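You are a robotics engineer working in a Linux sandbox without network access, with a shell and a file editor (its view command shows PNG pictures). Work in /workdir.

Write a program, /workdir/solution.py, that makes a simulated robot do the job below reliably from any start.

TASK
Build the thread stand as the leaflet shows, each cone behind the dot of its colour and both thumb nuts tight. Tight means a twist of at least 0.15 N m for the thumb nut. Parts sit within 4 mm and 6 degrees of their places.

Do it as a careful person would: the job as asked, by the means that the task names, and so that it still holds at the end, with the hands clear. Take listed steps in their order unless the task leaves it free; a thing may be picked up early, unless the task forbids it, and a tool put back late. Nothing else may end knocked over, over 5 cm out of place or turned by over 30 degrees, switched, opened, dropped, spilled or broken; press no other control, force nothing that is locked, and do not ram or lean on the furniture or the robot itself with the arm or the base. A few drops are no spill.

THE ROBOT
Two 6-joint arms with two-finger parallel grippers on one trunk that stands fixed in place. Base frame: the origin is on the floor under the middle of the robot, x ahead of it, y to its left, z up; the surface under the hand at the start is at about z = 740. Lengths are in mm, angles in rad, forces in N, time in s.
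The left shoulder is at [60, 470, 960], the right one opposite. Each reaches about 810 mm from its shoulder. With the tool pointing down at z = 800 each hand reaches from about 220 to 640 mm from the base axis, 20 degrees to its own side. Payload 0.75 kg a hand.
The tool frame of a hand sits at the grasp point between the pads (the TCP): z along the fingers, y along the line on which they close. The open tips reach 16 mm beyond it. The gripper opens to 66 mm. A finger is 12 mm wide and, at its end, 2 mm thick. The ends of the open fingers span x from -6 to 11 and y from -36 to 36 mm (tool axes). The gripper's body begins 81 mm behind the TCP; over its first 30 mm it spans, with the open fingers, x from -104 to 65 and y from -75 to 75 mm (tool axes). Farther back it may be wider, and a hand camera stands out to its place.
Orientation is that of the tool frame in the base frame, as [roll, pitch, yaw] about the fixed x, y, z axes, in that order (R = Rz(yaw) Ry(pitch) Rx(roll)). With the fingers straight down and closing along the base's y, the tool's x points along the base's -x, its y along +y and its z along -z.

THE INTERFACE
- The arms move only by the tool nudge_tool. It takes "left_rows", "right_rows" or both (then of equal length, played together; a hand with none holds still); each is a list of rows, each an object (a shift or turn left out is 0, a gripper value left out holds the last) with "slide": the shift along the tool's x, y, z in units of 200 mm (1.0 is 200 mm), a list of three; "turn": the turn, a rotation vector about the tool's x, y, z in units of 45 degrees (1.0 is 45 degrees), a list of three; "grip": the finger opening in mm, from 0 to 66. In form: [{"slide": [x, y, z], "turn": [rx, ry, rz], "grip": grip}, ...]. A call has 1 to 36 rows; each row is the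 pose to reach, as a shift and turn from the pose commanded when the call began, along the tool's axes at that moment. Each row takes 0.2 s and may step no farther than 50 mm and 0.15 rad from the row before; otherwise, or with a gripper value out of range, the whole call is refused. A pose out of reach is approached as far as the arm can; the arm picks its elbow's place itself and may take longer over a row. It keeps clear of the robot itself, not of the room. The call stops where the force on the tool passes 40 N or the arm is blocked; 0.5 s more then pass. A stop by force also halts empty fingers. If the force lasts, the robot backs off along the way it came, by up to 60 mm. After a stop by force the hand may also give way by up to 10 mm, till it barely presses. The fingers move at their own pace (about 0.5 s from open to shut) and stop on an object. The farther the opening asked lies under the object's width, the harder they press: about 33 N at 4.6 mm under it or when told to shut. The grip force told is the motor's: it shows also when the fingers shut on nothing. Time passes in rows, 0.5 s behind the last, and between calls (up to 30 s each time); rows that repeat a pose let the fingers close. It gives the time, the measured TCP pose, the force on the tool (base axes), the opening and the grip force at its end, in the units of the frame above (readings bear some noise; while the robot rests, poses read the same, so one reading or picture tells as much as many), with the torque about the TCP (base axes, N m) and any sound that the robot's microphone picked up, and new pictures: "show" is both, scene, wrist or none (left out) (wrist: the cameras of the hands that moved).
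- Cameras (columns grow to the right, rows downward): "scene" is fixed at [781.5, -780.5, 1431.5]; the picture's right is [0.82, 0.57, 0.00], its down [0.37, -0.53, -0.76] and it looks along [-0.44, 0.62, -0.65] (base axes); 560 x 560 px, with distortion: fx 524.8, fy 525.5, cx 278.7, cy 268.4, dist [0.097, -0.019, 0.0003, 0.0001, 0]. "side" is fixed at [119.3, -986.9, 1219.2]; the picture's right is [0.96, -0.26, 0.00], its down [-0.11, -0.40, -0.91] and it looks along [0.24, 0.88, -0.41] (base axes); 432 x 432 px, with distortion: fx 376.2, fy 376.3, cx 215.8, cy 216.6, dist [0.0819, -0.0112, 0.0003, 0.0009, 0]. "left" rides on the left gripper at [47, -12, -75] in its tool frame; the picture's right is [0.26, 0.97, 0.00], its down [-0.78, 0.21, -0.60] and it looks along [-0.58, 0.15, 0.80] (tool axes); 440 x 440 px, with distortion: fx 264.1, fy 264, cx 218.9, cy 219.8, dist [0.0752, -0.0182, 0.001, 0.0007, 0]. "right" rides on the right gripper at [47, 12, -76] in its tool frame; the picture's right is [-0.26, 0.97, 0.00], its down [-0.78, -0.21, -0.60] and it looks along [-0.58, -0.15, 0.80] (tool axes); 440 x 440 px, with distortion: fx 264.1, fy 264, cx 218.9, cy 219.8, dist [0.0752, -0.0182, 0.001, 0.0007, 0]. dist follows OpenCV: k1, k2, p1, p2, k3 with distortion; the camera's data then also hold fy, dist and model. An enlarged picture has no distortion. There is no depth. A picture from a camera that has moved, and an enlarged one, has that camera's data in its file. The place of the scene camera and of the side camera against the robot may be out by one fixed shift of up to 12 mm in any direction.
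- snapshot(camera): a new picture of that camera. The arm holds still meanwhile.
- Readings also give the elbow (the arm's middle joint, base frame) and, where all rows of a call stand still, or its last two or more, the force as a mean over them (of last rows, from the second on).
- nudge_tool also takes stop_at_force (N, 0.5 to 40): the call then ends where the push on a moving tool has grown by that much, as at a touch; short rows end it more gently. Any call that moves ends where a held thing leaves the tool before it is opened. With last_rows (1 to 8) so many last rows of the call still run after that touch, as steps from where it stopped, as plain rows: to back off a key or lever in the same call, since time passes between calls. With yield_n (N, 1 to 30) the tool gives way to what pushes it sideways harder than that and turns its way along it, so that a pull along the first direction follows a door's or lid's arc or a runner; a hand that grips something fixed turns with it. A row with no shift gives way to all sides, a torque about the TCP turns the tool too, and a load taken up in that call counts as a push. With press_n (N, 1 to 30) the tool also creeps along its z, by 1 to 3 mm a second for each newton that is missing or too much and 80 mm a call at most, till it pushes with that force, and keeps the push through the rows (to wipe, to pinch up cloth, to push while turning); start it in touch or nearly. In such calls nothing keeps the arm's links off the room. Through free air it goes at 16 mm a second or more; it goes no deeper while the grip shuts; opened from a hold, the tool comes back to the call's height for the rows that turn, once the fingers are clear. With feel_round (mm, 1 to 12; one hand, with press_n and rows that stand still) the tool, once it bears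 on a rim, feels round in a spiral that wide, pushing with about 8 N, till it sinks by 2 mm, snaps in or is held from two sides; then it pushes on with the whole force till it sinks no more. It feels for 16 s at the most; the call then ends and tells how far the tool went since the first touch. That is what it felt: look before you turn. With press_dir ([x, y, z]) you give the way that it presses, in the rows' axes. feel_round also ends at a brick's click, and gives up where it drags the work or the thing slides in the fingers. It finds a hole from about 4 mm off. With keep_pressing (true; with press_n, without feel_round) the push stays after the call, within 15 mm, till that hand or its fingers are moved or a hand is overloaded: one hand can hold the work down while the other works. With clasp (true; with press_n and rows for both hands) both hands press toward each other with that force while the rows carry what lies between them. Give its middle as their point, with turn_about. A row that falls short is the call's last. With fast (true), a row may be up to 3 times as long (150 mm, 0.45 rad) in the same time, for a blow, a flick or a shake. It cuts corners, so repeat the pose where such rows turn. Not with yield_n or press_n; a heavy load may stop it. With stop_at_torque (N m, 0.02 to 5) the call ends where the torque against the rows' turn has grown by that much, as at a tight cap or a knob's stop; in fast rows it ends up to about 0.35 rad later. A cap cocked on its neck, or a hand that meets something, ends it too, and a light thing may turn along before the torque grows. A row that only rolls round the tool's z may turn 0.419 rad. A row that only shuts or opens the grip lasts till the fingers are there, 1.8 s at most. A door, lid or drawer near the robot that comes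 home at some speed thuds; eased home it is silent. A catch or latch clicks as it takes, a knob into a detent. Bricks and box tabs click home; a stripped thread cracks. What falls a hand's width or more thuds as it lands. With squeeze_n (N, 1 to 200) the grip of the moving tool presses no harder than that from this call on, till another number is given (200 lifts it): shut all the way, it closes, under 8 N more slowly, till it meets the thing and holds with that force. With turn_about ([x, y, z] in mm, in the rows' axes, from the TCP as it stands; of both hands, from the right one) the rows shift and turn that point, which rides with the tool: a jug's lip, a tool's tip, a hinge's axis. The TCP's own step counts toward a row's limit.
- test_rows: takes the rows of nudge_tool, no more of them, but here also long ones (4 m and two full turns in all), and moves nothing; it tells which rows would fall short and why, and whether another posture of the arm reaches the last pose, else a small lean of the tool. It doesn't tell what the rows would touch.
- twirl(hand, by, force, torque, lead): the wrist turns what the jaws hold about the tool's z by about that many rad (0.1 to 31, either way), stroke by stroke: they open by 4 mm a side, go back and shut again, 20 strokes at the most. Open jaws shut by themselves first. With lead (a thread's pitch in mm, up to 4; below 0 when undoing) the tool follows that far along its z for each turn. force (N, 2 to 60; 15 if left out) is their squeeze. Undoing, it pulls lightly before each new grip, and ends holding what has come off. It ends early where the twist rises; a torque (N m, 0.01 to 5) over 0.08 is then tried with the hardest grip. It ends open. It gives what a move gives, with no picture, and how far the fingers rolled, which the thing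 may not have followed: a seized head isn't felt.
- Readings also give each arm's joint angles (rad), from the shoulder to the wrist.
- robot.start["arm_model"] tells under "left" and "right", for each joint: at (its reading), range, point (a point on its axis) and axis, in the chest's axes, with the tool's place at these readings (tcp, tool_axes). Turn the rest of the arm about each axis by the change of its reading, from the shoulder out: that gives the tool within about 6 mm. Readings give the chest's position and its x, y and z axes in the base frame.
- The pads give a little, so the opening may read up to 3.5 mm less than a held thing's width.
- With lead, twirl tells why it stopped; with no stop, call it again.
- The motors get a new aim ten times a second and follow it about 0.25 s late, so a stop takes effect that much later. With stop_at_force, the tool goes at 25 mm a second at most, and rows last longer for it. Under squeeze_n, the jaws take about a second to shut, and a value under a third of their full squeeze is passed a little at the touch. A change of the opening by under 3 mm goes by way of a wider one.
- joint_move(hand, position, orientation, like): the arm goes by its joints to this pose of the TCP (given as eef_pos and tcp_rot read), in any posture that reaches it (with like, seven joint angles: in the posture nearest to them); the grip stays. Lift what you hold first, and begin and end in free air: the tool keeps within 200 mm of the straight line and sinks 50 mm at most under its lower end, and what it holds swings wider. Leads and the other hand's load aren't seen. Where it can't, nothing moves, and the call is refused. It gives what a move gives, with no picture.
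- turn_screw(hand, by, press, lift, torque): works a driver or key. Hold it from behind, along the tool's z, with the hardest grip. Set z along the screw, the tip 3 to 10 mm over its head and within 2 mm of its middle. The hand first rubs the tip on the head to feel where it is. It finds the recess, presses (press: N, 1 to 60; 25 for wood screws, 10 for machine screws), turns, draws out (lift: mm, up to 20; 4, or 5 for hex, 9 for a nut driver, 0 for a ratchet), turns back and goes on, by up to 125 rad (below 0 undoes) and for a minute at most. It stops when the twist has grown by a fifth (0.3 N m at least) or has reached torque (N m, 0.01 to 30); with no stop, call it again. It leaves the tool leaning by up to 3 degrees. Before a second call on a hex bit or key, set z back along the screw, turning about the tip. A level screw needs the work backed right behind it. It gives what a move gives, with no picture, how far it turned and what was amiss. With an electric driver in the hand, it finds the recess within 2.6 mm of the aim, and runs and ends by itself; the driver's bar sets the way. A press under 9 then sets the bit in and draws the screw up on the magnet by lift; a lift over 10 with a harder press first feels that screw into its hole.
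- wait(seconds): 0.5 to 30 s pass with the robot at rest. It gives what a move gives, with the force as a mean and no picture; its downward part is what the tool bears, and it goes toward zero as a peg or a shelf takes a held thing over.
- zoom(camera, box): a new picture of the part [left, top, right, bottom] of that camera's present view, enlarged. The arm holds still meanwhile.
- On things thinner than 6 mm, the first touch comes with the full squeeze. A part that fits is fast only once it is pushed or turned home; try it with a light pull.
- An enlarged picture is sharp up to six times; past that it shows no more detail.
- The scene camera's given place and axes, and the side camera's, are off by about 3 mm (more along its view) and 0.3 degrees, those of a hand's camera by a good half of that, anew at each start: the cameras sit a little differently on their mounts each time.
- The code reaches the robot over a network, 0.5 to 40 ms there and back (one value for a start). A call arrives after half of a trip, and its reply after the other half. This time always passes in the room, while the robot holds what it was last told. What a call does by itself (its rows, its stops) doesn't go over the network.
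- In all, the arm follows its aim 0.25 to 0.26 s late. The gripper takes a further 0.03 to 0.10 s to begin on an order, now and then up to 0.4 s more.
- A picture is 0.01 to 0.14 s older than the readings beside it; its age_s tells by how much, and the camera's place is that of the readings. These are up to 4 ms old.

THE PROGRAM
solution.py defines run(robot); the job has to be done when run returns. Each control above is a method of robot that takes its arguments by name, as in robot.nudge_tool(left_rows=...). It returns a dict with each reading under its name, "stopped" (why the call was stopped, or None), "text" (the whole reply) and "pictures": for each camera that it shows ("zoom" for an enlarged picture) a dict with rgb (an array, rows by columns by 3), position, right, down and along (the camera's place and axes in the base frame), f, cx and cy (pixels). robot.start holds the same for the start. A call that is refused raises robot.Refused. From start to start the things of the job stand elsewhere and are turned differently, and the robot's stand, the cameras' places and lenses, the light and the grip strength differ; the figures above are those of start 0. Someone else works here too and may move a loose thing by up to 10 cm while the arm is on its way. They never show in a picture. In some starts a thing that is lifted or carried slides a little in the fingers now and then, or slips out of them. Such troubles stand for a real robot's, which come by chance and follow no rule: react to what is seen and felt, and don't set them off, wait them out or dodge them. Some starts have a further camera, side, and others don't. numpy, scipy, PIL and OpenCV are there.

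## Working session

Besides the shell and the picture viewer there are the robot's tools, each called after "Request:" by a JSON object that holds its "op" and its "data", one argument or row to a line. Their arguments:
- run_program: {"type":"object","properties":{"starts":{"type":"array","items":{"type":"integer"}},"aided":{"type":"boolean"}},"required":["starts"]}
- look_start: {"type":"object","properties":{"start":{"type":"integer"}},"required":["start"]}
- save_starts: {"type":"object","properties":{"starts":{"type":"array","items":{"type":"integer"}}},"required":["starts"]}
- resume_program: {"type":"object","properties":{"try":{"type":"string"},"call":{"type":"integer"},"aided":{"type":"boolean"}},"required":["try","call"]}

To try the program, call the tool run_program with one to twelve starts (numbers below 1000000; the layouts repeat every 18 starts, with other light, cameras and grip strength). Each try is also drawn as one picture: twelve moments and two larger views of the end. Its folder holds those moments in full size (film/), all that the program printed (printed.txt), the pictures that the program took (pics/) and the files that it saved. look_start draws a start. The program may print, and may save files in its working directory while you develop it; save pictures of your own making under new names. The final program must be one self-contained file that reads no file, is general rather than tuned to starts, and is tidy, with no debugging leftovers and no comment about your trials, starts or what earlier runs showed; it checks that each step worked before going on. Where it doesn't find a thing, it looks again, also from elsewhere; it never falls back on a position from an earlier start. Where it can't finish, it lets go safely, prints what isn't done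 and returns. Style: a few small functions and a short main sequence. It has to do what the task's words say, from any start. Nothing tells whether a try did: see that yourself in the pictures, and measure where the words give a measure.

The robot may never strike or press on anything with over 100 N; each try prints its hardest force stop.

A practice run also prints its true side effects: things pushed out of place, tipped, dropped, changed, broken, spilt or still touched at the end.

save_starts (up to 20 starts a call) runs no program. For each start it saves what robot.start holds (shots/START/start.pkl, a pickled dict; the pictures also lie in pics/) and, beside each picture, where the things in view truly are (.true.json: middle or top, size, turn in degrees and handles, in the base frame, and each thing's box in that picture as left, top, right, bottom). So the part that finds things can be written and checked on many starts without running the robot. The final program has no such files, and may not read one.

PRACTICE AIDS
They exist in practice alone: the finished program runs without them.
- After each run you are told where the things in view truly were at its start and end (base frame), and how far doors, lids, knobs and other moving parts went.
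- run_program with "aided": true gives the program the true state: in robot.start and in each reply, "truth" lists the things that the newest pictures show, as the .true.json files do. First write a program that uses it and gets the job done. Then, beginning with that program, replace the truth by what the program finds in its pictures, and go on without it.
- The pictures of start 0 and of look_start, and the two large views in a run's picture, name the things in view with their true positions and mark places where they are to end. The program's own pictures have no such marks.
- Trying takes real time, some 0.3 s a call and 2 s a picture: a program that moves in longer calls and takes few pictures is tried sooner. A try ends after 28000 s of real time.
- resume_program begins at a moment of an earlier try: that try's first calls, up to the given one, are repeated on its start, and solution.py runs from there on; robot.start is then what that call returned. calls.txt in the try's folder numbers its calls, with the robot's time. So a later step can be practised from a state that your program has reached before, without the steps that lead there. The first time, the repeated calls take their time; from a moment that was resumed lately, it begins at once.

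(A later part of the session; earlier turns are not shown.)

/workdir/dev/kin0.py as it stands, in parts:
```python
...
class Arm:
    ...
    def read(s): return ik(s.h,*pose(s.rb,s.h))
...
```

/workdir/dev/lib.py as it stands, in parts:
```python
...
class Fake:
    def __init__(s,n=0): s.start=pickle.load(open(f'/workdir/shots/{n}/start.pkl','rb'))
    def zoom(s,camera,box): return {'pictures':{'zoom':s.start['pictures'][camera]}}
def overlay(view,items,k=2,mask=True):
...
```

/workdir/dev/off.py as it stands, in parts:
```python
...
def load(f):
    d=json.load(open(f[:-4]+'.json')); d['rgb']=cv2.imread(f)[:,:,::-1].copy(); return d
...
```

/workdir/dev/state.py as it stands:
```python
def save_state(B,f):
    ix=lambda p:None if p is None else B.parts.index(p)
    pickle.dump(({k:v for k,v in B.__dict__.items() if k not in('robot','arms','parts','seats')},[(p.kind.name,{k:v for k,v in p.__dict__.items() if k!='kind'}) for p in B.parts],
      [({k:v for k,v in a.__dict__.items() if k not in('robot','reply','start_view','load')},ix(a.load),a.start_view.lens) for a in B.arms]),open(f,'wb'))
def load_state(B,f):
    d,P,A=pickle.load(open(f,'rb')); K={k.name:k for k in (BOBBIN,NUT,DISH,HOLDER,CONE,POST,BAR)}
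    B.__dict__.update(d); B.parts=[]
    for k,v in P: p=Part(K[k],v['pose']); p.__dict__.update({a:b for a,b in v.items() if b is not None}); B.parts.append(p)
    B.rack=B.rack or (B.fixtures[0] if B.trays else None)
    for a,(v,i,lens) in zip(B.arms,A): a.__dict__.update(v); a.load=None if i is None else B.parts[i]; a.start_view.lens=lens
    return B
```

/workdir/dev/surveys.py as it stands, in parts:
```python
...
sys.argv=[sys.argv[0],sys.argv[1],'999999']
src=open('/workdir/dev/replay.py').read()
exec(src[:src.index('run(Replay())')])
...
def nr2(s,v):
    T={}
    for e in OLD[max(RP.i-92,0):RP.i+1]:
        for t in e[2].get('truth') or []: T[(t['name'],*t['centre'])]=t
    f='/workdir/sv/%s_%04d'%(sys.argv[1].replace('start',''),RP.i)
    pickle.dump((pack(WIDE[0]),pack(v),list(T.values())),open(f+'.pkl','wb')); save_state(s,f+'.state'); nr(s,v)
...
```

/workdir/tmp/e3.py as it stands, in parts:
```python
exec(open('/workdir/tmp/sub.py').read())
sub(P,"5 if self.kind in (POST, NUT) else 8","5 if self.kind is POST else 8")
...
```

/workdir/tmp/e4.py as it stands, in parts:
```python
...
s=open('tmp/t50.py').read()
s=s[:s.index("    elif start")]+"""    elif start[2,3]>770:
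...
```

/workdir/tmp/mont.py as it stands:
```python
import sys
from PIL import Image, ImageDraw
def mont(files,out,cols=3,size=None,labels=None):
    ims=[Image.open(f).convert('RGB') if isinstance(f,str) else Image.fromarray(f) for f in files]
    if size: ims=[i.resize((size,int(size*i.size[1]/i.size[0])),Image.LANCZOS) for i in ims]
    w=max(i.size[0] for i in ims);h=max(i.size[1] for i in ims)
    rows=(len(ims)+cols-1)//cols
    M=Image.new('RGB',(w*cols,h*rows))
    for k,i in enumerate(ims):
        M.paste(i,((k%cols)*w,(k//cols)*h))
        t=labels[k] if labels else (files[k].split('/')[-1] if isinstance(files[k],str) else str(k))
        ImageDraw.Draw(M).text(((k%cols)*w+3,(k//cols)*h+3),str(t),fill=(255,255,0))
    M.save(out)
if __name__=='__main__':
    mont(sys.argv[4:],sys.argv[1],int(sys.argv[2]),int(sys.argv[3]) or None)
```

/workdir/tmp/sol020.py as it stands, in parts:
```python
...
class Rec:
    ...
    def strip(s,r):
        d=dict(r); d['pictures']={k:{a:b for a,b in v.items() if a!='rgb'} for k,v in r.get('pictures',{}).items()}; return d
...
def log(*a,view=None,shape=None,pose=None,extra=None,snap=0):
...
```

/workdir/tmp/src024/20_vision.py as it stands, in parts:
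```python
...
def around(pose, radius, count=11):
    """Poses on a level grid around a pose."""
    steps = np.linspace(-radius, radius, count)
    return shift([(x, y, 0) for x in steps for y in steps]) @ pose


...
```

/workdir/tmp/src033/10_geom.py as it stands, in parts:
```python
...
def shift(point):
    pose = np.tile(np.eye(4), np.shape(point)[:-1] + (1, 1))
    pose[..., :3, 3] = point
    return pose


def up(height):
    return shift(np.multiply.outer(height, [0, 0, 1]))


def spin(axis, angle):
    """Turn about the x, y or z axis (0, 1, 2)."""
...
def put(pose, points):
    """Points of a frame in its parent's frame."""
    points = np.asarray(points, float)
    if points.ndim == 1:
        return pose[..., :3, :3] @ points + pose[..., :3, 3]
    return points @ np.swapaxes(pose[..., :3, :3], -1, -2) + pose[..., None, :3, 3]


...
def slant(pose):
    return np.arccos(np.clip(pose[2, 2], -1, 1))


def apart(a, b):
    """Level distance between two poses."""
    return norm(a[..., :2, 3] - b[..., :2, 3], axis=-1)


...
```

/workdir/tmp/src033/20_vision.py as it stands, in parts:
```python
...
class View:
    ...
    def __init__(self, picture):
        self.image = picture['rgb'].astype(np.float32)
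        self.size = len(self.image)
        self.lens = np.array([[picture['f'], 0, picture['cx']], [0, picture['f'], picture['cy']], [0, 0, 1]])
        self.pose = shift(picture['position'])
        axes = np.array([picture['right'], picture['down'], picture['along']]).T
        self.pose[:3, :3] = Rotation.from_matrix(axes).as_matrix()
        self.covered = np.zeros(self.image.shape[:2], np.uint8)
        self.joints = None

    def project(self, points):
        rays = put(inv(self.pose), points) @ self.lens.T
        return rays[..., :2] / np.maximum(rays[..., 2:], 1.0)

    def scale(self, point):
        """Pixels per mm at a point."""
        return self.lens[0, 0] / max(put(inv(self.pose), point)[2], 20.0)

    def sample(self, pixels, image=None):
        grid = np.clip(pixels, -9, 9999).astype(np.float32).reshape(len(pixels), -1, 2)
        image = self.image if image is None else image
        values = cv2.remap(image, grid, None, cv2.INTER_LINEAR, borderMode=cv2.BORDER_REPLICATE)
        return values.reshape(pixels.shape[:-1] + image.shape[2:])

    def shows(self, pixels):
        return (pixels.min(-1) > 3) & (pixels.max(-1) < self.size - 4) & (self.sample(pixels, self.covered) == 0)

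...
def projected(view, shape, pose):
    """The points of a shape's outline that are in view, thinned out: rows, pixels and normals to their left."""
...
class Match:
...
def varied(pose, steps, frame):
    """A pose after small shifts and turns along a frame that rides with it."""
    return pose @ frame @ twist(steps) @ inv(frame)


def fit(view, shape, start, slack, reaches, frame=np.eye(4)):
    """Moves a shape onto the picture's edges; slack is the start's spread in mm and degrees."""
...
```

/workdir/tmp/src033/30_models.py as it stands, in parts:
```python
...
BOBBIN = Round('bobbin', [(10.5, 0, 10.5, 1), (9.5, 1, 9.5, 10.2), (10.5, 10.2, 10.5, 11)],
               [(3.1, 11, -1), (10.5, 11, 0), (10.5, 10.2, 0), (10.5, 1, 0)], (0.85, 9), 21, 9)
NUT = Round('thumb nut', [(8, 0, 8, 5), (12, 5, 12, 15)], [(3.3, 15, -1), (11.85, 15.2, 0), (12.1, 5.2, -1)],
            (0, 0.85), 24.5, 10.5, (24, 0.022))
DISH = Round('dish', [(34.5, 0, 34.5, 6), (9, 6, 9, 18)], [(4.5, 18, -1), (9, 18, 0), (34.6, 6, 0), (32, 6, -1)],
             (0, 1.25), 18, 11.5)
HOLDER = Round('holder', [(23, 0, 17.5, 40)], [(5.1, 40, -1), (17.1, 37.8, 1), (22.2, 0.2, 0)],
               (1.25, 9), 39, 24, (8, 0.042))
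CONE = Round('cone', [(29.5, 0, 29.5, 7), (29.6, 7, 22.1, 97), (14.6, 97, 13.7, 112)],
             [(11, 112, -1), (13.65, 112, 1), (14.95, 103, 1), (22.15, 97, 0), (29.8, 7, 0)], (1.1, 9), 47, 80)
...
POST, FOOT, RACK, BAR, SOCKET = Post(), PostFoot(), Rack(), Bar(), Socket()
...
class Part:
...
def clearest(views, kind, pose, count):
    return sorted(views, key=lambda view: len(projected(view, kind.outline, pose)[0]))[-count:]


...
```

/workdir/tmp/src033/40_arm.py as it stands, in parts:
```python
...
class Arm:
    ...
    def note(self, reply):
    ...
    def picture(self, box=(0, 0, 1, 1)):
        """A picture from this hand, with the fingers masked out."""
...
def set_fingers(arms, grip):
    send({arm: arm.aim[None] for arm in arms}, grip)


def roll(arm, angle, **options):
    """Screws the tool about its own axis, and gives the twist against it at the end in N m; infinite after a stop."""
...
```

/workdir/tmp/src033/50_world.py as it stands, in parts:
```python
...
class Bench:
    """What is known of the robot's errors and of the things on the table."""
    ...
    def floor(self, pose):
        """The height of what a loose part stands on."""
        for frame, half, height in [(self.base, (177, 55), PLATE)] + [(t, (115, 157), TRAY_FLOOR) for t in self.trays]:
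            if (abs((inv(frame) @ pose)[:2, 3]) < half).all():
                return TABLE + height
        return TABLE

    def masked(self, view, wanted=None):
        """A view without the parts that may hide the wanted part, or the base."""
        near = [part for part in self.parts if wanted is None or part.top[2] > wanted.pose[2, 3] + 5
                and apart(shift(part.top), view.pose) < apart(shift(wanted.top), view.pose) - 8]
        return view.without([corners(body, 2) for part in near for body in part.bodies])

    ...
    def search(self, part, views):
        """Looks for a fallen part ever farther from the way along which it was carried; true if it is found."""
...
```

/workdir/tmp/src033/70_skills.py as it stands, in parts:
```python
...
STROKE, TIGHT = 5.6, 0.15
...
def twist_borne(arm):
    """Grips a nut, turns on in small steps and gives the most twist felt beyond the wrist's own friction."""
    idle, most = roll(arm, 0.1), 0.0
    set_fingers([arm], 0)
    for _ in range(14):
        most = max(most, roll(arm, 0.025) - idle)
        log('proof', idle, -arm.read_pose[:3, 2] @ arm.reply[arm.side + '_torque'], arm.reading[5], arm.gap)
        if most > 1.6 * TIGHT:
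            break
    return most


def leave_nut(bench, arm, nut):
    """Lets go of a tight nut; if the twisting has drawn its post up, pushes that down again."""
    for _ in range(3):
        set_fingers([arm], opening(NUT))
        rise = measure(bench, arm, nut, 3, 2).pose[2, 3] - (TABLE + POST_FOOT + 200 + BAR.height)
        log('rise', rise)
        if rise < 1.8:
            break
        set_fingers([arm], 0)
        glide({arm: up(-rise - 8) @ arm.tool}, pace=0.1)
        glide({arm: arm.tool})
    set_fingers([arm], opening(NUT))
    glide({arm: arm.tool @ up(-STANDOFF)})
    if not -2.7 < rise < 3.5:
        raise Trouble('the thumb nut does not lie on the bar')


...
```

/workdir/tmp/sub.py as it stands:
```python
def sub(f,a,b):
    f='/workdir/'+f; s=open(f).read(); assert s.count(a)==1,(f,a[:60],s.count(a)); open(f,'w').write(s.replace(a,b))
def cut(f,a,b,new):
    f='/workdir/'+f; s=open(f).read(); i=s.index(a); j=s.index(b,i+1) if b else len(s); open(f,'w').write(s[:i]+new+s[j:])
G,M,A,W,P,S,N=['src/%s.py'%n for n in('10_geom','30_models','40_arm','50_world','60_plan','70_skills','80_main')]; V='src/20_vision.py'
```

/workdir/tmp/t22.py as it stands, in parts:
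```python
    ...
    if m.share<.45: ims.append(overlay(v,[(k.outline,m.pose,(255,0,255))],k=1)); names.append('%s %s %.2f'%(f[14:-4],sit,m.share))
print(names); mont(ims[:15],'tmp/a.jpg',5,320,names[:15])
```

View /workdir/runs/033_start189/film.png

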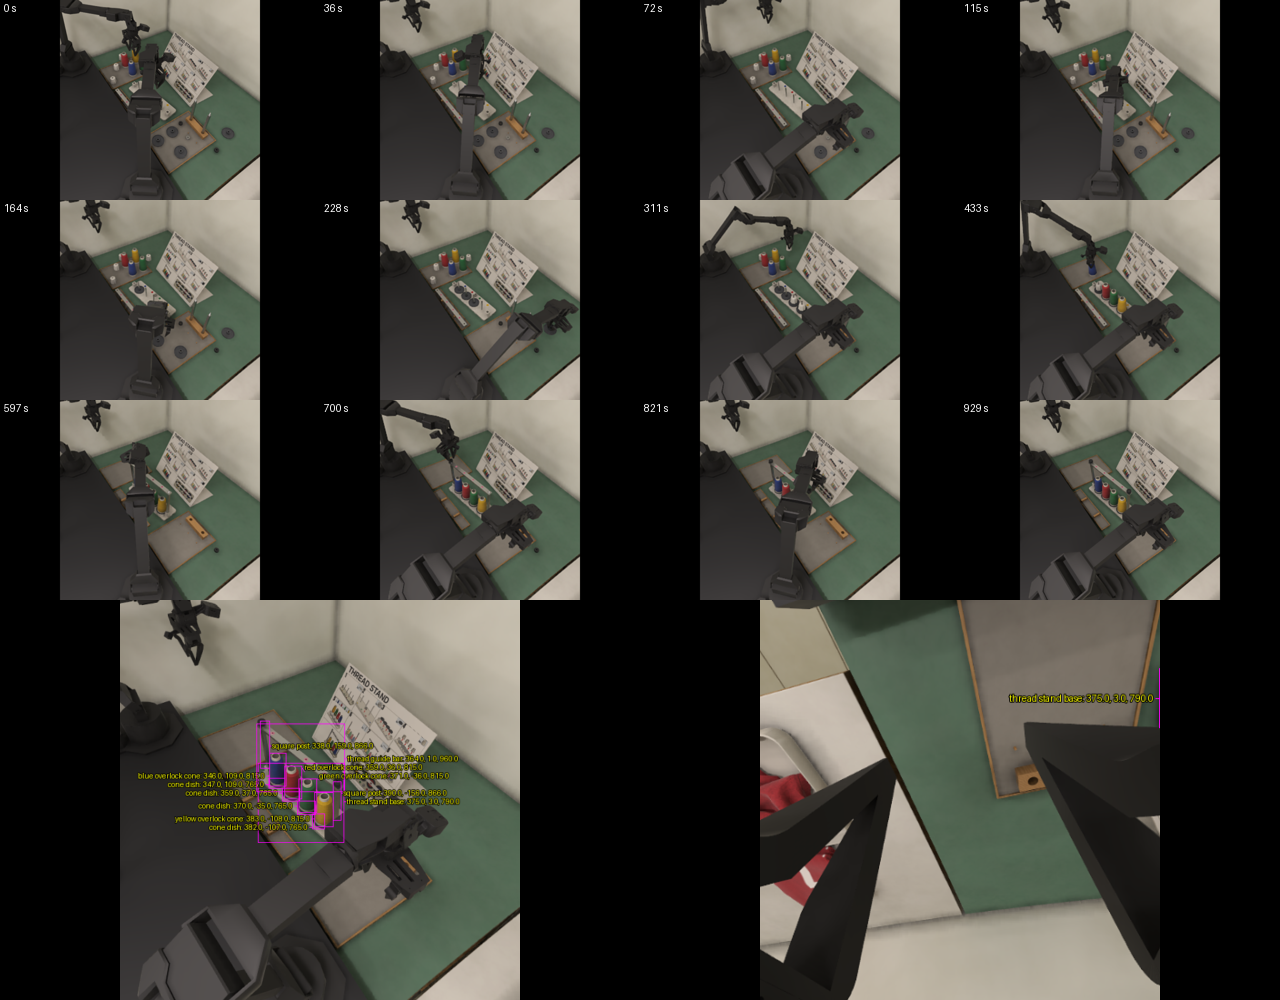

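```bash
cd /workdir && cat > tmp/t81.py <<'E'
import pickle,glob,sys,numpy as np
from scipy.spatial.transform import Rotation
for f in sorted(sum([glob.glob(f'runs/{p}*/out.txt') for p in sys.argv[1:]],[])):
    st=[];pr=[]
    for l in open(f):
        w=l.split()
        if w[2]=='stroke': st.append(w[3] if w[3]!='inf' else 'STOP@'+w[4]); g=w[6]
        if w[2]=='proof': pr.append((float(w[4]),float(w[5]),w[6])); idle=w[3]; c=w[0]
        if w[2]=='rise' and pr:
            if len(pr)>5 or float(g)<24: print(f[5:17],c,'grip',g,' '.join(st),'| idle',idle,' '.join('%.2f'%p[0] for p in pr),'turn %.2f'%(pr[-1][1]-pr[0][1]),pr[0][2],pr[-1][2])
            st=[];pr=[]
E
python3 tmp/t81.py 029 031 032 033; python3 - <<'E'
import pickle
L=pickle.load(open('/workdir/runs/033_start193/log.pkl','rb'))
for i,(n,kw,r,_) in enumerate(L):
    if r.get('stopped'): print(i,r['stopped'],r['left_torque'],r['right_torque'])
E
```

```text
031_start131 1075 grip 22.10 -0.02 0.03 0.04 0.03 0.05 0.04 STOP@1.94 | idle 0.03 0.17 0.23 0.26 0.27 0.29 turn 0.09 23.20 23.60
031_start131 1197 grip 22.40 0.06 0.01 0.05 0.06 0.05 0.03 STOP@2.05 | idle 0.03 0.12 0.11 0.16 0.17 0.18 0.16 0.18 0.22 0.20 0.15 0.25 0.22 0.28 turn 0.30 23.20 23.60
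031_start132 923 grip 33.10 0.02 0.05 0.05 0.04 0.05 0.08 STOP@1.90 | idle 0.04 0.15 0.20 0.19 0.20 0.20 0.22 0.20 0.23 0.26 0.26 0.29 turn 0.24 23.30 23.30
031_start133 945 grip 31.80 0.08 0.05 0.05 0.07 0.04 0.03 STOP@2.11 | idle 0.00 0.16 0.20 0.18 0.14 0.17 0.11 0.17 0.16 0.18 0.25 turn 0.22 23.80 23.20
031_start133 1052 grip 32.70 -0.02 0.08 0.06 0.03 0.03 0.03 STOP@1.81 | idle 0.01 0.17 0.20 0.22 0.24 0.23 0.24 0.23 0.26 turn 0.16 23.20 23.20
031_start134 1329 grip 27.80 0.03 0.07 0.06 0.06 0.03 0.06 STOP@1.97 | idle 0.01 0.17 0.16 0.14 0.03 0.11 0.11 0.17 0.20 0.16 0.23 0.22 0.25 0.20 0.27 turn 0.32 23.80 23.20
031_start136 882 grip 33.10 0.03 0.07 0.04 0.07 0.05 0.09 STOP@1.72 | idle 0.00 0.17 0.22 0.05 0.16 0.12 0.19 0.23 0.27 turn 0.16 23.80 23.00
031_start137 767 grip 33.40 0.04 0.04 0.05 0.04 0.00 0.03 STOP@1.92 | idle -0.01 0.00 0.12 0.22 0.19 0.16 0.23 0.21 0.28 turn 0.15 23.20 23.20
031_start137 881 grip 33.10 0.06 0.04 0.04 0.04 0.05 0.06 STOP@1.91 | idle 0.04 0.16 0.10 0.09 0.20 0.19 0.20 0.18 0.22 0.22 0.24 0.23 0.24 0.26 0.28 turn 0.30 23.60 23.20
031_start138 856 grip 32.50 0.02 0.06 0.07 0.06 0.07 0.03 STOP@1.99 | idle 0.03 0.11 0.16 0.21 0.18 0.25 0.30 turn 0.11 23.40 23.20
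031_start139 941 grip 31.00 0.05 0.04 0.01 0.02 0.07 0.08 STOP@1.92 | idle 0.04 0.14 0.20 0.15 0.16 0.20 0.18 0.23 0.23 0.24 0.25 0.23 0.26 0.27 0.31 turn 0.30 23.40 23.40
031_start140 971 grip 32.30 0.06 0.04 0.05 0.06 0.05 0.08 STOP@1.87 | idle 0.02 0.11 0.18 0.15 0.15 0.17 0.19 0.20 0.22 0.23 0.22 0.20 0.30 turn 0.26 23.80 23.80
031_start141 746 grip 22.70 0.06 0.09 0.02 0.02 0.02 0.06 STOP@2.09 | idle -0.00 0.07 0.16 0.17 0.16 0.17 0.19 0.20 0.18 0.22 0.24 turn 0.20 23.30 23.30
031_start141 851 grip 23.20 0.03 0.04 0.01 0.09 0.05 0.04 STOP@2.20 | idle 0.02 0.17 0.17 0.10 0.14 0.11 0.11 0.13 0.19 0.22 0.24 0.28 turn 0.24 24.10 23.70
032_start142 1019 grip 21.10 0.00 0.03 0.02 0.04 0.04 0.02 STOP@2.47 | idle 0.00 0.10 0.09 0.07 0.08 0.14 0.12 0.13 0.21 0.21 0.21 0.23 0.24 0.23 0.24 turn 0.31 24.00 23.50
032_start142 1131 grip 21.50 0.07 0.04 0.06 0.04 0.04 0.09 STOP@1.89 | idle -0.01 0.15 0.22 0.25 turn 0.05 23.50 23.50
032_start145 810 grip 23.00 0.04 0.06 0.03 0.05 0.05 0.06 STOP@2.00 | idle 0.01 0.16 0.28 turn 0.01 23.40 23.40
032_start145 912 grip 22.90 0.09 0.06 0.09 0.06 0.08 0.04 STOP@2.03 | idle 0.01 0.14 0.18 0.19 0.23 0.22 0.22 0.31 turn 0.14 23.40 23.40
032_start146 1011 grip 32.80 0.08 0.01 0.03 0.06 0.04 0.07 STOP@2.09 | idle 0.02 0.06 0.22 0.10 0.08 0.11 0.16 0.18 0.23 0.24 0.33 turn 0.20 23.70 23.20
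032_start146 1114 grip 32.80 0.03 0.01 0.05 0.05 0.04 0.04 STOP@2.02 | idle -0.01 0.16 0.13 0.17 0.18 0.18 0.20 0.23 turn 0.14 23.20 23.20
032_start147 891 grip 22.00 0.03 0.01 0.01 0.06 -0.00 0.04 STOP@2.02 | idle -0.01 0.15 0.18 0.13 0.15 0.18 0.12 0.15 0.11 0.16 0.19 0.25 turn 0.25 24.00 23.50
032_start147 997 grip 22.10 0.06 0.07 0.06 0.01 0.03 0.04 STOP@1.95 | idle 0.05 0.19 0.24 0.31 turn 0.04 23.50 23.50
032_start152 904 grip 25.30 0.04 0.03 0.02 0.01 0.05 0.03 STOP@1.94 | idle -0.02 0.14 0.05 0.07 0.13 0.09 0.16 0.14 0.16 0.19 0.21 0.22 0.24 turn 0.27 23.80 23.20
032_start155 855 grip 32.70 0.04 0.03 0.05 0.01 0.06 0.06 STOP@2.01 | idle 0.01 0.18 0.14 0.22 0.23 0.22 0.20 0.18 0.19 0.21 0.25 turn 0.22 23.50 23.20
032_start157 924 grip 32.90 0.05 -0.00 0.07 0.09 0.08 0.05 STOP@2.04 | idle 0.03 0.16 0.23 0.17 0.20 0.22 0.15 0.15 0.14 0.12 0.18 0.15 0.15 0.25 0.27 turn 0.30 23.70 23.30
032_start171 808 grip 33.10 0.09 0.05 0.09 0.02 0.04 0.05 STOP@1.97 | idle -0.03 0.15 0.17 0.10 0.12 0.15 0.18 0.18 0.24 turn 0.16 23.50 23.20
033_start181 795 grip 26.80 0.04 0.01 0.04 0.07 0.08 0.01 STOP@1.99 | idle 0.04 0.13 0.19 0.18 0.22 0.25 0.25 0.30 turn 0.14 23.60 23.10
033_start182 957 grip 27.30 0.03 0.07 0.05 0.06 0.09 0.02 STOP@2.17 | idle 0.01 0.21 0.18 0.18 0.21 0.18 0.10 0.14 0.16 0.22 0.23 0.30 turn 0.25 24.00 23.10
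033_start185 891 grip 20.90 0.07 0.03 0.03 0.05 0.06 0.03 STOP@1.99 | idle 0.05 0.05 0.21 0.28 0.26 0.28 0.33 turn 0.10 23.40 23.70
033_start185 993 grip 20.80 0.05 0.05 0.06 0.00 0.04 0.02 STOP@2.21 | idle 0.01 0.05 0.06 0.11 0.12 0.16 0.21 0.25 turn 0.13 23.70 23.40
033_start187 907 grip 32.90 0.05 0.03 0.04 0.02 0.07 0.03 STOP@1.94 | idle 0.01 0.17 0.18 0.20 0.20 0.22 0.28 turn 0.11 23.20 23.20
033_start189 749 grip 29.70 0.07 0.02 0.06 0.02 0.03 0.08 STOP@2.01 | idle 0.06 0.02 0.10 0.13 0.17 0.23 0.23 0.28 0.24 0.25 0.24 0.29 0.31 turn 0.24 23.40 23.20
033_start191 965 grip 23.80 0.05 0.06 0.02 0.05 0.07 0.07 STOP@1.95 | idle 0.03 0.07 0.16 0.20 0.17 0.20 0.27 0.28 turn 0.13 23.50 23.50
033_start193 769 grip 20.80 0.10 0.03 0.08 0.03 0.06 0.04 STOP@1.83 | idle -0.01 0.06 0.16 0.15 0.12 0.18 0.13 0.10 0.12 0.06 0.12 0.12 0.11 0.19 0.21 turn 0.32 24.10 23.40
033_start193 873 grip 21.20 0.05 0.03 0.04 0.00 0.07 0.03 STOP@2.07 | idle 0.04 0.16 0.26 0.28 turn 0.04 23.80 23.80
033_start195 762 grip 32.60 0.01 0.03 0.04 0.02 0.06 0.07 STOP@2.24 | idle 0.04 0.13 0.25 0.23 0.14 0.19 0.09 0.19 0.13 0.18 0.22 0.31 turn 0.23 23.80 23.20
033_start197 829 grip 33.60 0.02 0.06 0.05 0.05 0.04 0.03 STOP@2.06 | idle 0.01 0.16 0.23 0.20 0.19 0.14 0.11 0.14 0.24 0.21 0.29 turn 0.21 23.80 23.20
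747 stopped in row 13 (left hand): the torque grew by the amount asked; the commanded pose is now the measured one [0.13, 0.28, -0.09] [-0.01, 0.05, 0.0]
862 stopped in row 14 (right hand): the torque grew by the amount asked; the commanded pose is now the measured one [-0.02, 0.0, 0.0] [-0.14, -0.05, -0.16]
```

```bash
cd /workdir && cat > tmp/e.py <<'E'
exec(open('/workdir/tmp/sub.py').read())
cut(S,"    idle, most = roll(arm, 0.1), 0.0","def leave_nut",'''    friction, felt = np.mean([roll(arm, 0.06) for _ in range(3)]), [0.0]
    set_fingers([arm], 0)
    while len(felt) < 30 and np.mean(felt[-2:]) < 1.5 * TIGHT:
        felt.append(roll(arm, 0.025) - friction)
        log('proof', friction, felt[-1] + friction, arm.reading[5], arm.gap)
    return np.convolve(felt, [0.5, 0.5]).max()


''')
E
python3 tmp/e.py; grep -l -i "crack" runs/*/calls.txt 2>/dev/null | head; python3 - <<'E'
import pickle,glob,re,collections
C=collections.Counter()
for f in glob.glob('/workdir/runs/03[123]*/log.pkl'):
    for n,kw,r,_ in pickle.load(open(f,'rb')):
        for l in r.get('text','').split('\n'):
            if re.search('sound|heard|thud|crack|click',l): C[re.sub(r'[\d.]+','#',l)[:100]]+=1
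print(C.most_common(8))
E
cat tmp/sv.txt | cut -c1-100
```

```text
[('heard: thud', 2), ('heard: thud, thud', 1)]
```

```bash
cd /workdir && python3 - <<'E'
import glob,re
n=0
for f in sorted(glob.glob('runs/02[0-589]*/out.txt')+glob.glob('runs/03[123]*/out.txt')):
    T=open(f).read().split('\n'); seat=''; n+=1
    if any(' DROP ' in l for l in T): continue
    for i,l in enumerate(T):
        if '=== seat' in l: seat=l.split('seat')[1].split('[')[0].strip()
        if 'TROUBLE' in l and ('left the tool' in l or 'slipped' in l):
            cr=[x for x in T[i+1:i+200] if ' cross ' in x and 'guide' not in x and 'post' not in x]
            print(f[5:17],l.split()[0],seat,l.split('@')[-1].replace('persist>','').replace('>follow>send','')[-40:],len(cr),'FAIL' if any('FAIL' in x for x in T) else '')
print(n)
E
```

```text
024_start31/ 427 cone fit_on>fetch>pick>glide 0 FAIL
028_start73/ 222 dish fit_on>sight_seat>carry>travel 0 
028_start73/ 520 holder fit_on>sight_seat>carry>travel 0 
028_start73/ 719 cone fit_on>fetch>pick>pick>glide 0 
028_start81/ 360 dish fit_on>sight_seat>carry>travel 0 
028_start81/ 836 guide bar fit_bar>lift_bar>pick>pick>check_hold 0 
028_start84/ 466 cone fit_on>fetch>pick>pick>glide 0 
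028_start87/ 423 cone fit_on>fetch>pick>pick>check_hold 0 FAIL
029_start104 384 holder fit_on>sight_seat>carry>travel 0 
029_start98/ 493 cone fit_on>sight_seat>carry>travel 0 
031_start131 790 guide bar fit_bar>lift_bar>pick>check_hold 0 
031_start133 452 holder fit_on>sight_seat>carry>travel 0 
031_start134 535 holder on>fetch>make_room>move_aside>pick>glide 0 
031_start134 910 post fit_on>fetch>pick>check_hold 0 
032_start142 312 holder fit_on>fetch>pick>glide 0 
032_start142 533 cone fit_on>sight_seat>carry>travel 0 
032_start144 355 holder fit_on>fetch>pick>glide 0 FAIL
032_start144 742 guide bar fit_bar>check_hold 0 FAIL
032_start146 588 cone fit_on>fetch>pick>glide 0 
033_start188 525 cone fit_on>fetch>pick>glide 0 
033_start191 438 cone fit_on>fetch>pick>glide 0 
90
```

```bash
cd /workdir && cat tmp/sv.txt | cut -c1-100; cat > dev/svlib.py <<'E'
exec(open('/workdir/dev/lib.py').read())
def svviews(name):
    W,C,T=pickle.load(open(f'/workdir/sv/{name}.pkl','rb')); out=[]
    for V in (W,C):
        out.append([])
        for d in V:
            v=object.__new__(View); v.__dict__.update(d); v.image=cv2.imread(v.file)[:,:,::-1].astype(np.float32); v.covered=cv2.imdecode(v.covered,-1); out[-1].append(v)
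    return out
def svstate(name): return load_state(Bench(Fake(0)),f'/workdir/sv/{name}.state'),pickle.load(open(f'/workdir/sv/{name}.pkl','rb'))[2]
NAMES=sorted(os.path.basename(f)[:-4] for f in glob.glob('/workdir/sv/*.pkl'))
E
cat > tmp/t82.py <<'E'
exec(open('dev/svlib.py').read())
seen=set()
for n in NAMES:
    B,T=svstate(n)
    for t in T:
        k=(n[:7],t['name'],*np.round(np.array(t['centre'])/8))
        if t['tilt']>5 and k not in seen: seen.add(k); print(n,t['name'],t['centre'],t['tilt'])
print(T[0] if T else svstate(NAMES[0])[1][0])
E
python3 tmp/t82.py
```

```text
030_108_0522 cone holder [398.0, 208.0, 760.0] 98
030_109_0743 red overlock cone [493.0, 252.0, 803.0] 26
030_109_0884 green overlock cone [512.0, 303.0, 773.0] 98
030_109_0992 green overlock cone [508.0, 299.0, 773.0] 98
030_110_0836 green overlock cone [573.0, 199.0, 791.0] 63
030_110_1345 square post [414.0, -299.0, 765.0] 99
030_112_0321 cone dish [467.0, -60.0, 785.0] 42
{'name': 'thread stand base', 'centre': [381.0, 11.0, 790.0], 'size': [354.0, 110.0, 101.0], 'yaw': -102.0, 'tilt': 0, 'foot_top_z': [740.0, 841.0]}
```

```bash
cd /workdir && grep -h "TRUE" /dev/null; for f in runs/02[67]*/out.txt runs/030*/out.txt; do grep TRUE $f | grep -v mine | awk -v f=${f:5:12} '$(NF-1)>5 {k=$4$5$(NF-1); if(!(k in s)){s[k]=1; $2="";$3=""; print f,$0}}'; done; cat tmp/sv.txt; ls sv/*.pkl | tail -9 | tr '\n' ' '
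```

```text
030_start108 522   cone holder 398.00 208.00 760.00 98 184.39
030_start108 1060   green overlock cone 511.00 81.00 776.00 82 168.57
030_start108 1370   yellow overlock cone 499.00 266.00 773.00 98 7.44
030_start108 1725   green overlock cone 512.00 80.00 774.00 84 115.24
030_start109 743   red overlock cone 493.00 252.00 803.00 26 3.50
030_start109 884   green overlock cone 512.00 303.00 773.00 98 1.80
030_start110 836   green overlock cone 573.00 199.00 791.00 63 215.43
030_start110 1345   square post 414.00 -299.00 765.00 99 162.54
030_start112 321   cone dish 467.00 -60.00 785.00 42 3.88
030_start112 1016   square post 536.00 -70.00 751.00 93 87.77
030_start114 586   cone dish 461.00 55.00 768.00 157 113.34
030_start114 809   cone dish 459.00 53.00 768.00 155 114.66
030_start114 1069   cone dish 455.00 57.00 765.00 179 110.96
030_start114 1367   cone dish 455.00 57.00 765.00 178 111.12
030_start114 2092   cone dish 453.00 57.00 766.00 172 108.75
030_start114 2092   red overlock cone 202.00 -58.00 766.00 95 2.50
030_start114 2691   square post 307.00 138.00 746.00 90 39.84
030_start115 325   cone dish 465.00 167.00 765.00 180 456.88
030_start115 672   cone dish 511.00 147.00 750.00 172 68.76
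030_start116 1547   thread guide bar 552.00 -19.00 948.00 23 70.77
030_start116 1547   square post 566.00 138.00 863.00 45 68.06
030_start118 908   blue overlock cone 357.00 254.00 768.00 100 1.72
030_start118 1160   square post 550.00 38.00 746.00 90 19.47
030_start122 1104   square post 528.00 -103.00 746.00 90 132.08
sv/030_110_1441.pkl sv/030_110_1537.pkl sv/030_112_0135.pkl sv/030_112_0321.pkl sv/032_151_0135.pkl sv/032_151_0276.pkl sv/032_151_0372.pkl sv/032_151_0468.pkl sv/032_151_0564.pkl 
```

```bash
cd /workdir && kill 18177 18178; cat > dev/cases.py <<'E'
# builds fallen-part cases from aided runs: views + truth
exec(open('/workdir/dev/lib.py').read())
import subprocess
for spec in sys.argv[1:]:
    run,calls=spec.split(':'); R='/workdir/runs/'+run
    c0=int([l for l in open(R+'/out.txt') if '=== seat' in l][0].split()[0])
    if not os.path.exists(f'{R}/state{c0}.pkl'): subprocess.run(['python3','dev/replay.py',run,str(c0)])
    L=pickle.load(open(R+'/log.pkl','rb')); P={}
    for f in glob.glob(R+'/pics/*_zoom.json'):
        d=json.load(open(f)); P.setdefault((*d['position'],d['f'],d['cx'],d['cy'],d['age_s']),f[:-4]+'png')
    for call in map(int,calls.split(',')):
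        class Rb:
            start=L[0][2]
            def zoom(s,camera,box): return {'pictures':{'zoom':dict(s.pic,rgb=np.zeros((s.size,s.size,3)))}}
        rb=Rb()
        for v in rb.start['pictures'].values(): v['rgb']=np.zeros((440,440,3))
        B=load_state(Bench(rb),f'{R}/state{c0}.pkl'); V=[]; T={}
        for n,kw,r,_ in L[call-100:call+1]:
            for t in r.get('truth') or []: T[(t['name'],*np.round(np.array(t['centre'])/3))]=t
            if n!='zoom':
                for a in B.arms: a.note(r)
            else:
                d=rb.pic=r['pictures']['zoom']; f=P[(*d['position'],d['f'],d['cx'],d['cy'],d['age_s'])]; rb.size=len(cv2.imread(f)); v=B.arms[kw['camera']=='left'].picture(); v.file=f; V.append(v)
        V=[dict(v.__dict__,image=None,covered=cv2.imencode('.png',v.covered)[1]) for v in V[-72:]]
        f='/workdir/sv/%s_%04d'%(run.replace('start',''),call)
        if not os.path.exists(f+'.pkl'): pickle.dump((V[::4],[v for i,v in enumerate(V) if i%4],list(T.values())),open(f+'.pkl','wb')); save_state(B,f+'.state')
        print(f,[(t['name'],t['centre'],t['tilt']) for t in T.values() if t['tilt']>5],flush=True)
E
(python3 dev/cases.py 030_start108:1060,1370 030_start112:1016 030_start114:586,2092,2691 > tmp/o1.txt 2>&1 & python3 dev/cases.py 030_start115:325,672 030_start118:908,1160 030_start122:1104 > tmp/o2.txt 2>&1; wait); cat tmp/o1.txt tmp/o2.txt | cut -c1-250; grep -h -A3 "DROP thumb\|DROP bobbin" runs/030*/out.txt | grep DROP | head -20; grep "FAIL" runs/030*/out.txt | cut -c1-100
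```

```text
/workdir/sv/030_108_1060 [('cone holder', [398.0, 208.0, 760.0], 98), ('green overlock cone', [511.0, 81.0, 776.0], 82)]
/workdir/sv/030_108_1370 [('green overlock cone', [511.0, 81.0, 776.0], 82), ('cone holder', [398.0, 208.0, 760.0], 98), ('yellow overlock cone', [499.0, 266.0, 773.0], 98)]
/workdir/sv/030_112_1016 [('square post', [536.0, -70.0, 751.0], 93)]
/workdir/sv/030_114_0586 [('cone dish', [461.0, 55.0, 768.0], 157)]
/workdir/sv/030_114_2092 [('cone dish', [453.0, 57.0, 766.0], 172), ('red overlock cone', [202.0, -58.0, 766.0], 95)]
/workdir/sv/030_114_2691 [('cone dish', [417.0, 35.0, 768.0], 155), ('red overlock cone', [202.0, -58.0, 766.0], 95), ('square post', [307.0, 138.0, 746.0], 90)]
/workdir/sv/030_115_0325 [('cone dish', [465.0, 167.0, 765.0], 180)]
/workdir/sv/030_115_0672 [('cone dish', [511.0, 147.0, 750.0], 172)]
/workdir/sv/030_118_0908 [('blue overlock cone', [403.0, 255.0, 781.0], 95), ('blue overlock cone', [355.0, 254.0, 769.0], 100), ('blue overlock cone', [357.0, 254.0, 768.0], 100)]
/workdir/sv/030_118_1160 [('square post', [550.0, 38.0, 746.0], 90)]
/workdir/sv/030_122_1104 [('square post', [528.0, -103.0, 746.0], 90)]
146 118s DROP bobbin 4 [ 434.1 -225.3 793.2] 0.00 @
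1585 1349s DROP thumb nut 0 [ 469.5 -264.7 943.4] 0.00 @
150 124s DROP bobbin 6 [ 468.2 -244.6 942. ] 0.00 @
1946 1642s DROP thumb nut 0 [ 424.5 -181.3 879.6] 0.00 @
1275 1075s DROP thumb nut 4 [ 540.7 -246.6 793.8] 0.00 @
147 116s DROP bobbin 4 [ 398.7 -343.6 791.6] 0.00 @
1274 1042s DROP thumb nut 2 [ 423.9 -250.1 916.1] 0.00 @
1248 1008s DROP thumb nut 1 [ 371.8 -181.8 884.2] 0.00 @
148 119s DROP bobbin 0 [ 325.9 -422.5 888.2] 0.00 @
1141 951s DROP thumb nut 2 [ 409.8 -247.9 1044.5] 0.00 @
runs/030_start108/out.txt:893 716s FAIL skip no holder was found
runs/030_start108/out.txt:1255 999s FAIL skip no cone was found
runs/030_start108/out.txt:1821 1431s FAIL skip the post cannot be passed from hand to hand
runs/030_start108/out.txt:1821 1431s FAIL the post cannot be passed from hand to hand
runs/030_start110/out.txt:1028 816s FAIL skip the cone is out of reach
runs/030_start110/out.txt:1537 1195s FAIL skip the post cannot be passed from hand to hand
runs/030_start110/out.txt:1537 1195s FAIL the post cannot be passed from hand to hand
runs/030_start112/out.txt:1208 957s FAIL skip the post cannot be passed from hand to hand
runs/030_start112/out.txt:1208 957s FAIL the post cannot be passed from hand to hand
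runs/030_start114/out.txt:874 744s FAIL skip stopped in row 4 (left hand): the force on the tool pas
runs/030_start114/out.txt:1426 1216s FAIL skip stopped in row 7 (left hand): the force on the tool p
runs/030_start114/out.txt:2092 1788s FAIL skip the cone is out of reach
runs/030_start114/out.txt:2787 2390s FAIL skip the post cannot be passed from hand to hand
runs/030_start114/out.txt:2787 2390s FAIL the post cannot be passed from hand to hand
runs/030_start115/out.txt:864 719s FAIL skip no dish was found
runs/030_start115/out.txt:1281 1069s FAIL skip the holder does not sit in its place
runs/030_start116/out.txt:1686 1396s FAIL skip stopped in row 3 (left hand): the force on the tool p
runs/030_start116/out.txt:1686 1396s FAIL stopped in row 3 (left hand): the force on the tool passed
runs/030_start117/out.txt:2045 1615s FAIL skip the thumb nut does not lie on the bar
runs/030_start117/out.txt:2045 1615s FAIL the thumb nut does not lie on the bar
runs/030_start118/out.txt:1352 1058s FAIL skip the post cannot be passed from hand to hand
runs/030_start118/out.txt:1352 1058s FAIL the post cannot be passed from hand to hand
runs/030_start122/out.txt:1539 1202s FAIL skip the post cannot be passed from hand to hand
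runs/030_start122/out.txt:1539 1202s FAIL the post cannot be passed from hand to hand
```

```bash
cd /workdir && cat >> dev/svlib.py <<'E'
CASES=[('030_108_0522',HOLDER,(398,208,760),98),('030_108_0698',HOLDER,(398,208,760),98),('030_108_1060',CONE,(511,81,776),82),('030_108_1370',CONE,(499,266,773),98),('030_109_0743',CONE,(493,252,803),26),
('030_109_0884',CONE,(512,303,773),98),('030_110_0836',CONE,(573,199,791),63),('030_114_2092',CONE,(202,-58,766),95),('030_118_0908',CONE,(357,254,768),100),('030_112_0321',DISH,(467,-60,785),42),
('032_151_0276',BOBBIN,(358,0,750),90),('032_151_0372',BOBBIN,(358,0,750),90),('030_110_1345',POST,(414,-299,765),99),('030_112_1016',POST,(536,-70,751),93),('030_114_2691',POST,(307,138,746),90),('030_118_1160',POST,(550,38,746),90),('030_122_1104',POST,(528,-103,746),90)]
KN={'cone dish':DISH,'cone holder':HOLDER,'overlock cone':CONE,'square post':POST,'guide bar':BAR,'thumb nut':NUT,'bobbin':BOBBIN}
def case(i):
    n,kind,c,tilt=CASES[i]; B,T=svstate(n); W,C=svviews(n); colour=None
    if T:
        B.parts=[p for p in B.parts if p.kind is NUT]
        for t in T:
            k=next((v for s,v in KN.items() if s in t['name']),None)
            if 'base' in t['name']: B.place=np.r_[t['centre'][:2],radians(t['yaw'])] if norm(B.place[:2]-t['centre'][:2])>3 else B.place
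            if k is CONE and norm(np.subtract(t['centre'],c))<5: colour=t['name'].split()[0]
            if k and t['tilt']<=5: B.parts.append(Part(k,shift(t['centre'])@spin(2,radians(t['yaw']))@up(-k.height/2)))
    else: B.parts=[p for p in B.parts if p.kind is not kind]
    return B,(W+C if kind is POST else C),kind,np.array(c,float),tilt,colour
E
cat > tmp/t83.py <<'E'
exec(open('dev/svlib.py').read())
ims=[]
for i in range(len(CASES)):
    B,V,kind,c,tilt,col=case(i); v=clearest([B.masked(v) for v in V],CONE,shift(c)@up(-56),1)[0]; p=v.project(c); r=max(kind.height*.7,45)*v.scale(c)
    im=cv2.resize(cv2.getRectSubPix(v.image.astype(np.uint8),(int(2*r),)*2,tuple(map(float,p))),(210,210)); cv2.putText(im,str(i),(3,16),0,.6,(255,255,0),2); ims.append(im)
ims+=[ims[0]*0]; cv2.imwrite('tmp/a.jpg',np.vstack([np.hstack(ims[k:k+6]) for k in (0,6,12)])[:,:,::-1])
E
python3 tmp/t83.py
```

```text
(no output)
```

View /workdir/tmp/a.jpg

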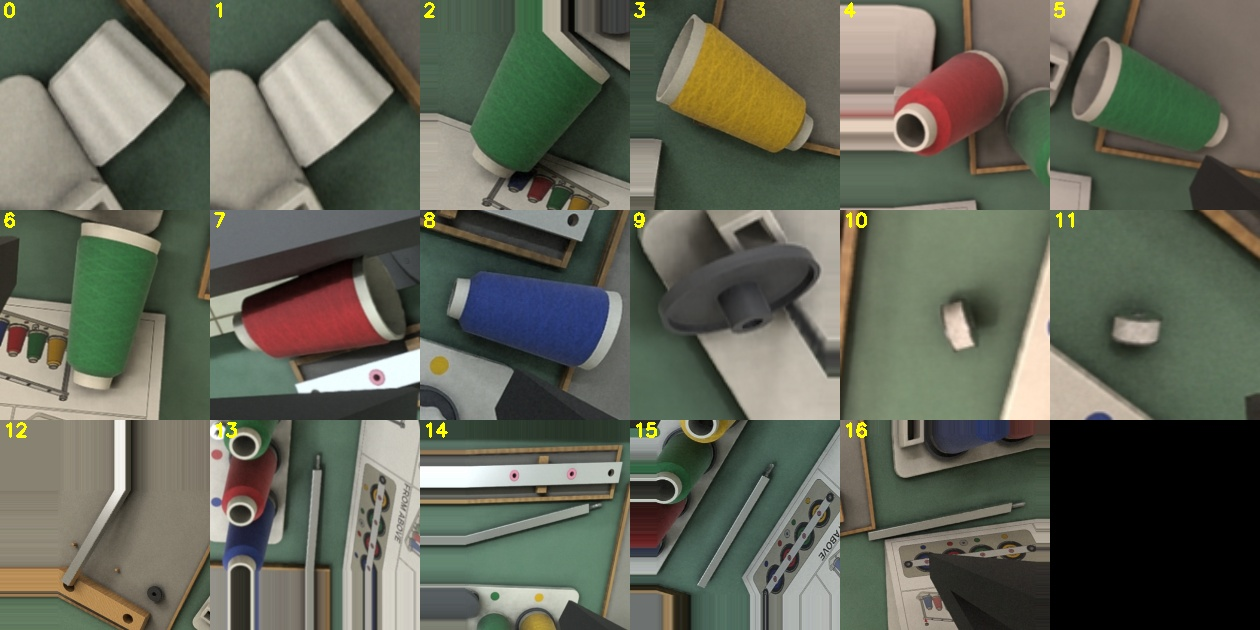

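```bash
cd /workdir && cat > tmp/ff.py <<'E'
def merits(view, shape, poses, blur):
    edges, _, normals = projected(view, shape, poses[0])
    if len(edges) < 8:
        return np.zeros(len(poses))
    key=round(blur,1)
    if not hasattr(view,'soft'): view.soft={}
    if key not in view.soft: view.soft={key:cv2.GaussianBlur(20 * np.sqrt(view.image + 4), (0, 0), key)}
    image=view.soft[key]; k=1+len(edges)//70; edges,normals=edges[::k],normals[::k]
    pixels = view.project(put(poses, edges[:, :3]))
    across, along = (view.sample(pixels + blur * way, image) - view.sample(pixels - blur * way, image)
                     for way in (normals, normals[:, ::-1] * [1, -1]))
    power, stray = (across ** 2).sum(-1), (along ** 2).sum(-1)
    merit = (power * (across.sum(-1) * edges[:, 6] >= 0) - stray) / (power + stray + 150)
    return k*(merit * view.shows(pixels)).sum(1)

def clearest(views, kind, pose, count):
    ranked = sorted(views, key=lambda view: len(projected(view, kind.outline, pose)[0]))
    places = {view.pose.tobytes(): view for view in ranked}
    return [view for view in ranked if view in places.values()][-count:]

def joint(views, kind, poses, blurs):
    m=sum(merits(v,kind.outline,poses,b) for v,b in zip(views,blurs)); return m.max(),poses[m.argmax()]

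def verify(views,kind,pose):
    V=clearest(views,kind,pose,5); mid=up(kind.height/2)
    for slack,reaches in (([3,3,3,3,3,5],[8,5,3]),([2,2,2,2,2,3],[5,3]),([1,1,1,1,1,3],[4,3])):
        for v in V: pose=fit(v,kind.outline,pose,slack,reaches,mid).pose
    M=[fit(v,kind.outline,pose,[.5,.5,.5,.1,.1,.1],[4,3],mid) for v in V]
    n=sum(m.count for m in M); tot=sum(len(projected(v,kind.outline,pose)[0]) for v in V)
    return Match(pose,n/(tot+40),n)

def find_fallen(views, kind, spot):
    middle=up(kind.height/2); r=kind.solids[:,2].max(); step=np.clip(r/4,2.5,7)
    tilts=radians([90] if kind is POST else [0,12,30,60,80,95] if kind is CONE else [0,12,35,95])
    rests=[up(r*np.sin(t)+kind.height/2*np.cos(t))@spin(2,y)@spin(1,t)@inv(middle) for t in tilts for y in np.linspace(0,2*pi,1+int(np.sin(t)*(72 if kind is POST else 24)),endpoint=False)]
    g=np.arange(-25+step/2,25,step); around=shift([(0,0,0),*itertools.product(g,g,[0])])@spot
    V=clearest(views,kind,spot@rests[-1],3); S=np.array([v.scale(spot[:3,3]) for v in V])
    c=sorted((joint(V,kind,around@rest,np.maximum(1.2,S*step/2)) for rest in rests),key=lambda p:-p[0])[:3]; out=[]
    rng=np.random.default_rng(0)
    for m,pose in c:
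        for span in (1,1,.5,.5):
            steps=rng.uniform(-span,span,(200,6))*step*np.r_[1,1,2,3/(kind.height/2+r),3/(kind.height/2+r),0]; steps[0]=0
            m,pose=joint(V,kind,shift(steps[:,:3])@varied(pose,steps*[0,0,0,1,1,1],middle),np.maximum(1.2,S*step/2*span))
        out.append((m,pose))
    return verify(views,kind,max(out,key=lambda p:p[0])[1])
E
cat > tmp/t84.py <<'E'
exec(open('dev/svlib.py').read())
if len(sys.argv)>2: exec(open(sys.argv[2]).read())
for i in eval(sys.argv[1]):
    B,V,kind,c,tilt,col=case(i); V=[B.masked(v) for v in V]; t=time.time()
    spots=shift([*itertools.product(range(200,801,50),range(-700,701,50),[0])]); o=np.argsort(apart(spots,shift(c))); R=[]
    for s in spots[np.r_[o[:4],o[4:60:5]]]:
        m=find_fallen(V,kind,up(B.floor(s))@s); R.append((round(float(m.share),2),m.count,int(norm(put(m.pose,[0,0,kind.height/2])-c)),int(np.degrees(slant(m.pose))-tilt)))
    print(i,kind.name,'%.0fs'%(time.time()-t),'true',sorted([r for r in R if r[2]<10])[::-1][:2],'false',sorted([r for r in R if r[2]>=10])[::-1][:2],flush=True)
E
(python3 tmp/t84.py 0,2,4,6,8,10,12,14,16 tmp/ff.py > tmp/o1.txt 2>&1 & python3 tmp/t84.py 1,3,5,7,9,11,13,15 tmp/ff.py > tmp/o2.txt 2>&1; wait); sort -n tmp/o1.txt tmp/o2.txt
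```

```text
0 holder 5s true [] false [(0.47, 87, 46, -23), (0.46, 93, 60, -14)]
1 holder 5s true [] false [(0.44, 156, 173, 2), (0.44, 144, 184, -13)]
2 cone 9s true [(0.67, 371, 6, 0), (0.66, 377, 6, 0)] false [(0.55, 113, 89, 14), (0.4, 167, 193, 17)]
3 cone 9s true [(0.73, 349, 7, 1)] false [(0.58, 321, 179, -17), (0.48, 245, 12, -8)]
4 cone 10s true [(0.83, 631, 2, 1)] false [(0.4, 200, 173, 70), (0.3, 129, 134, 114)]
5 cone 9s true [(0.64, 299, 2, 1), (0.63, 301, 2, 0)] false [(0.38, 166, 23, 9), (0.35, 118, 97, 1)]
6 cone 9s true [(0.65, 347, 2, 1)] false [(0.43, 185, 64, 67), (0.4, 189, 213, 38)]
7 cone 9s true [(0.64, 202, 1, 0)] false [(0.39, 174, 68, -54), (0.26, 115, 231, 12)]
8 cone 9s true [(0.6, 306, 2, -5)] false [(0.55, 93, 148, -7), (0.54, 186, 146, -13)]
9 dish 6s true [(0.66, 350, 5, 0), (0.51, 270, 6, 0)] false [(0.35, 166, 240, 34), (0.35, 84, 96, 59)]
10 bobbin 10s true [] false [(0.63, 120, 50, 2), (0.55, 95, 143, 4)]
11 bobbin 10s true [] false [(0.6, 125, 50, 1), (0.55, 102, 161, 2)]
12 post 21s true [] false [(0.52, 317, 23, -1), (0.51, 333, 150, -4)]
13 post 20s true [(0.82, 436, 4, 0)] false [(0.75, 381, 19, -6), (0.67, 321, 19, 0)]
14 post 19s true [(0.82, 371, 3, -2)] false [(0.7, 335, 18, -2), (0.67, 438, 95, 0)]
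15 post 19s true [(0.78, 399, 3, 0)] false [(0.75, 444, 73, 0), (0.71, 380, 21, 0)]
16 post 18s true [] false [(0.7, 468, 22, 0), (0.7, 467, 22, 0)]
```

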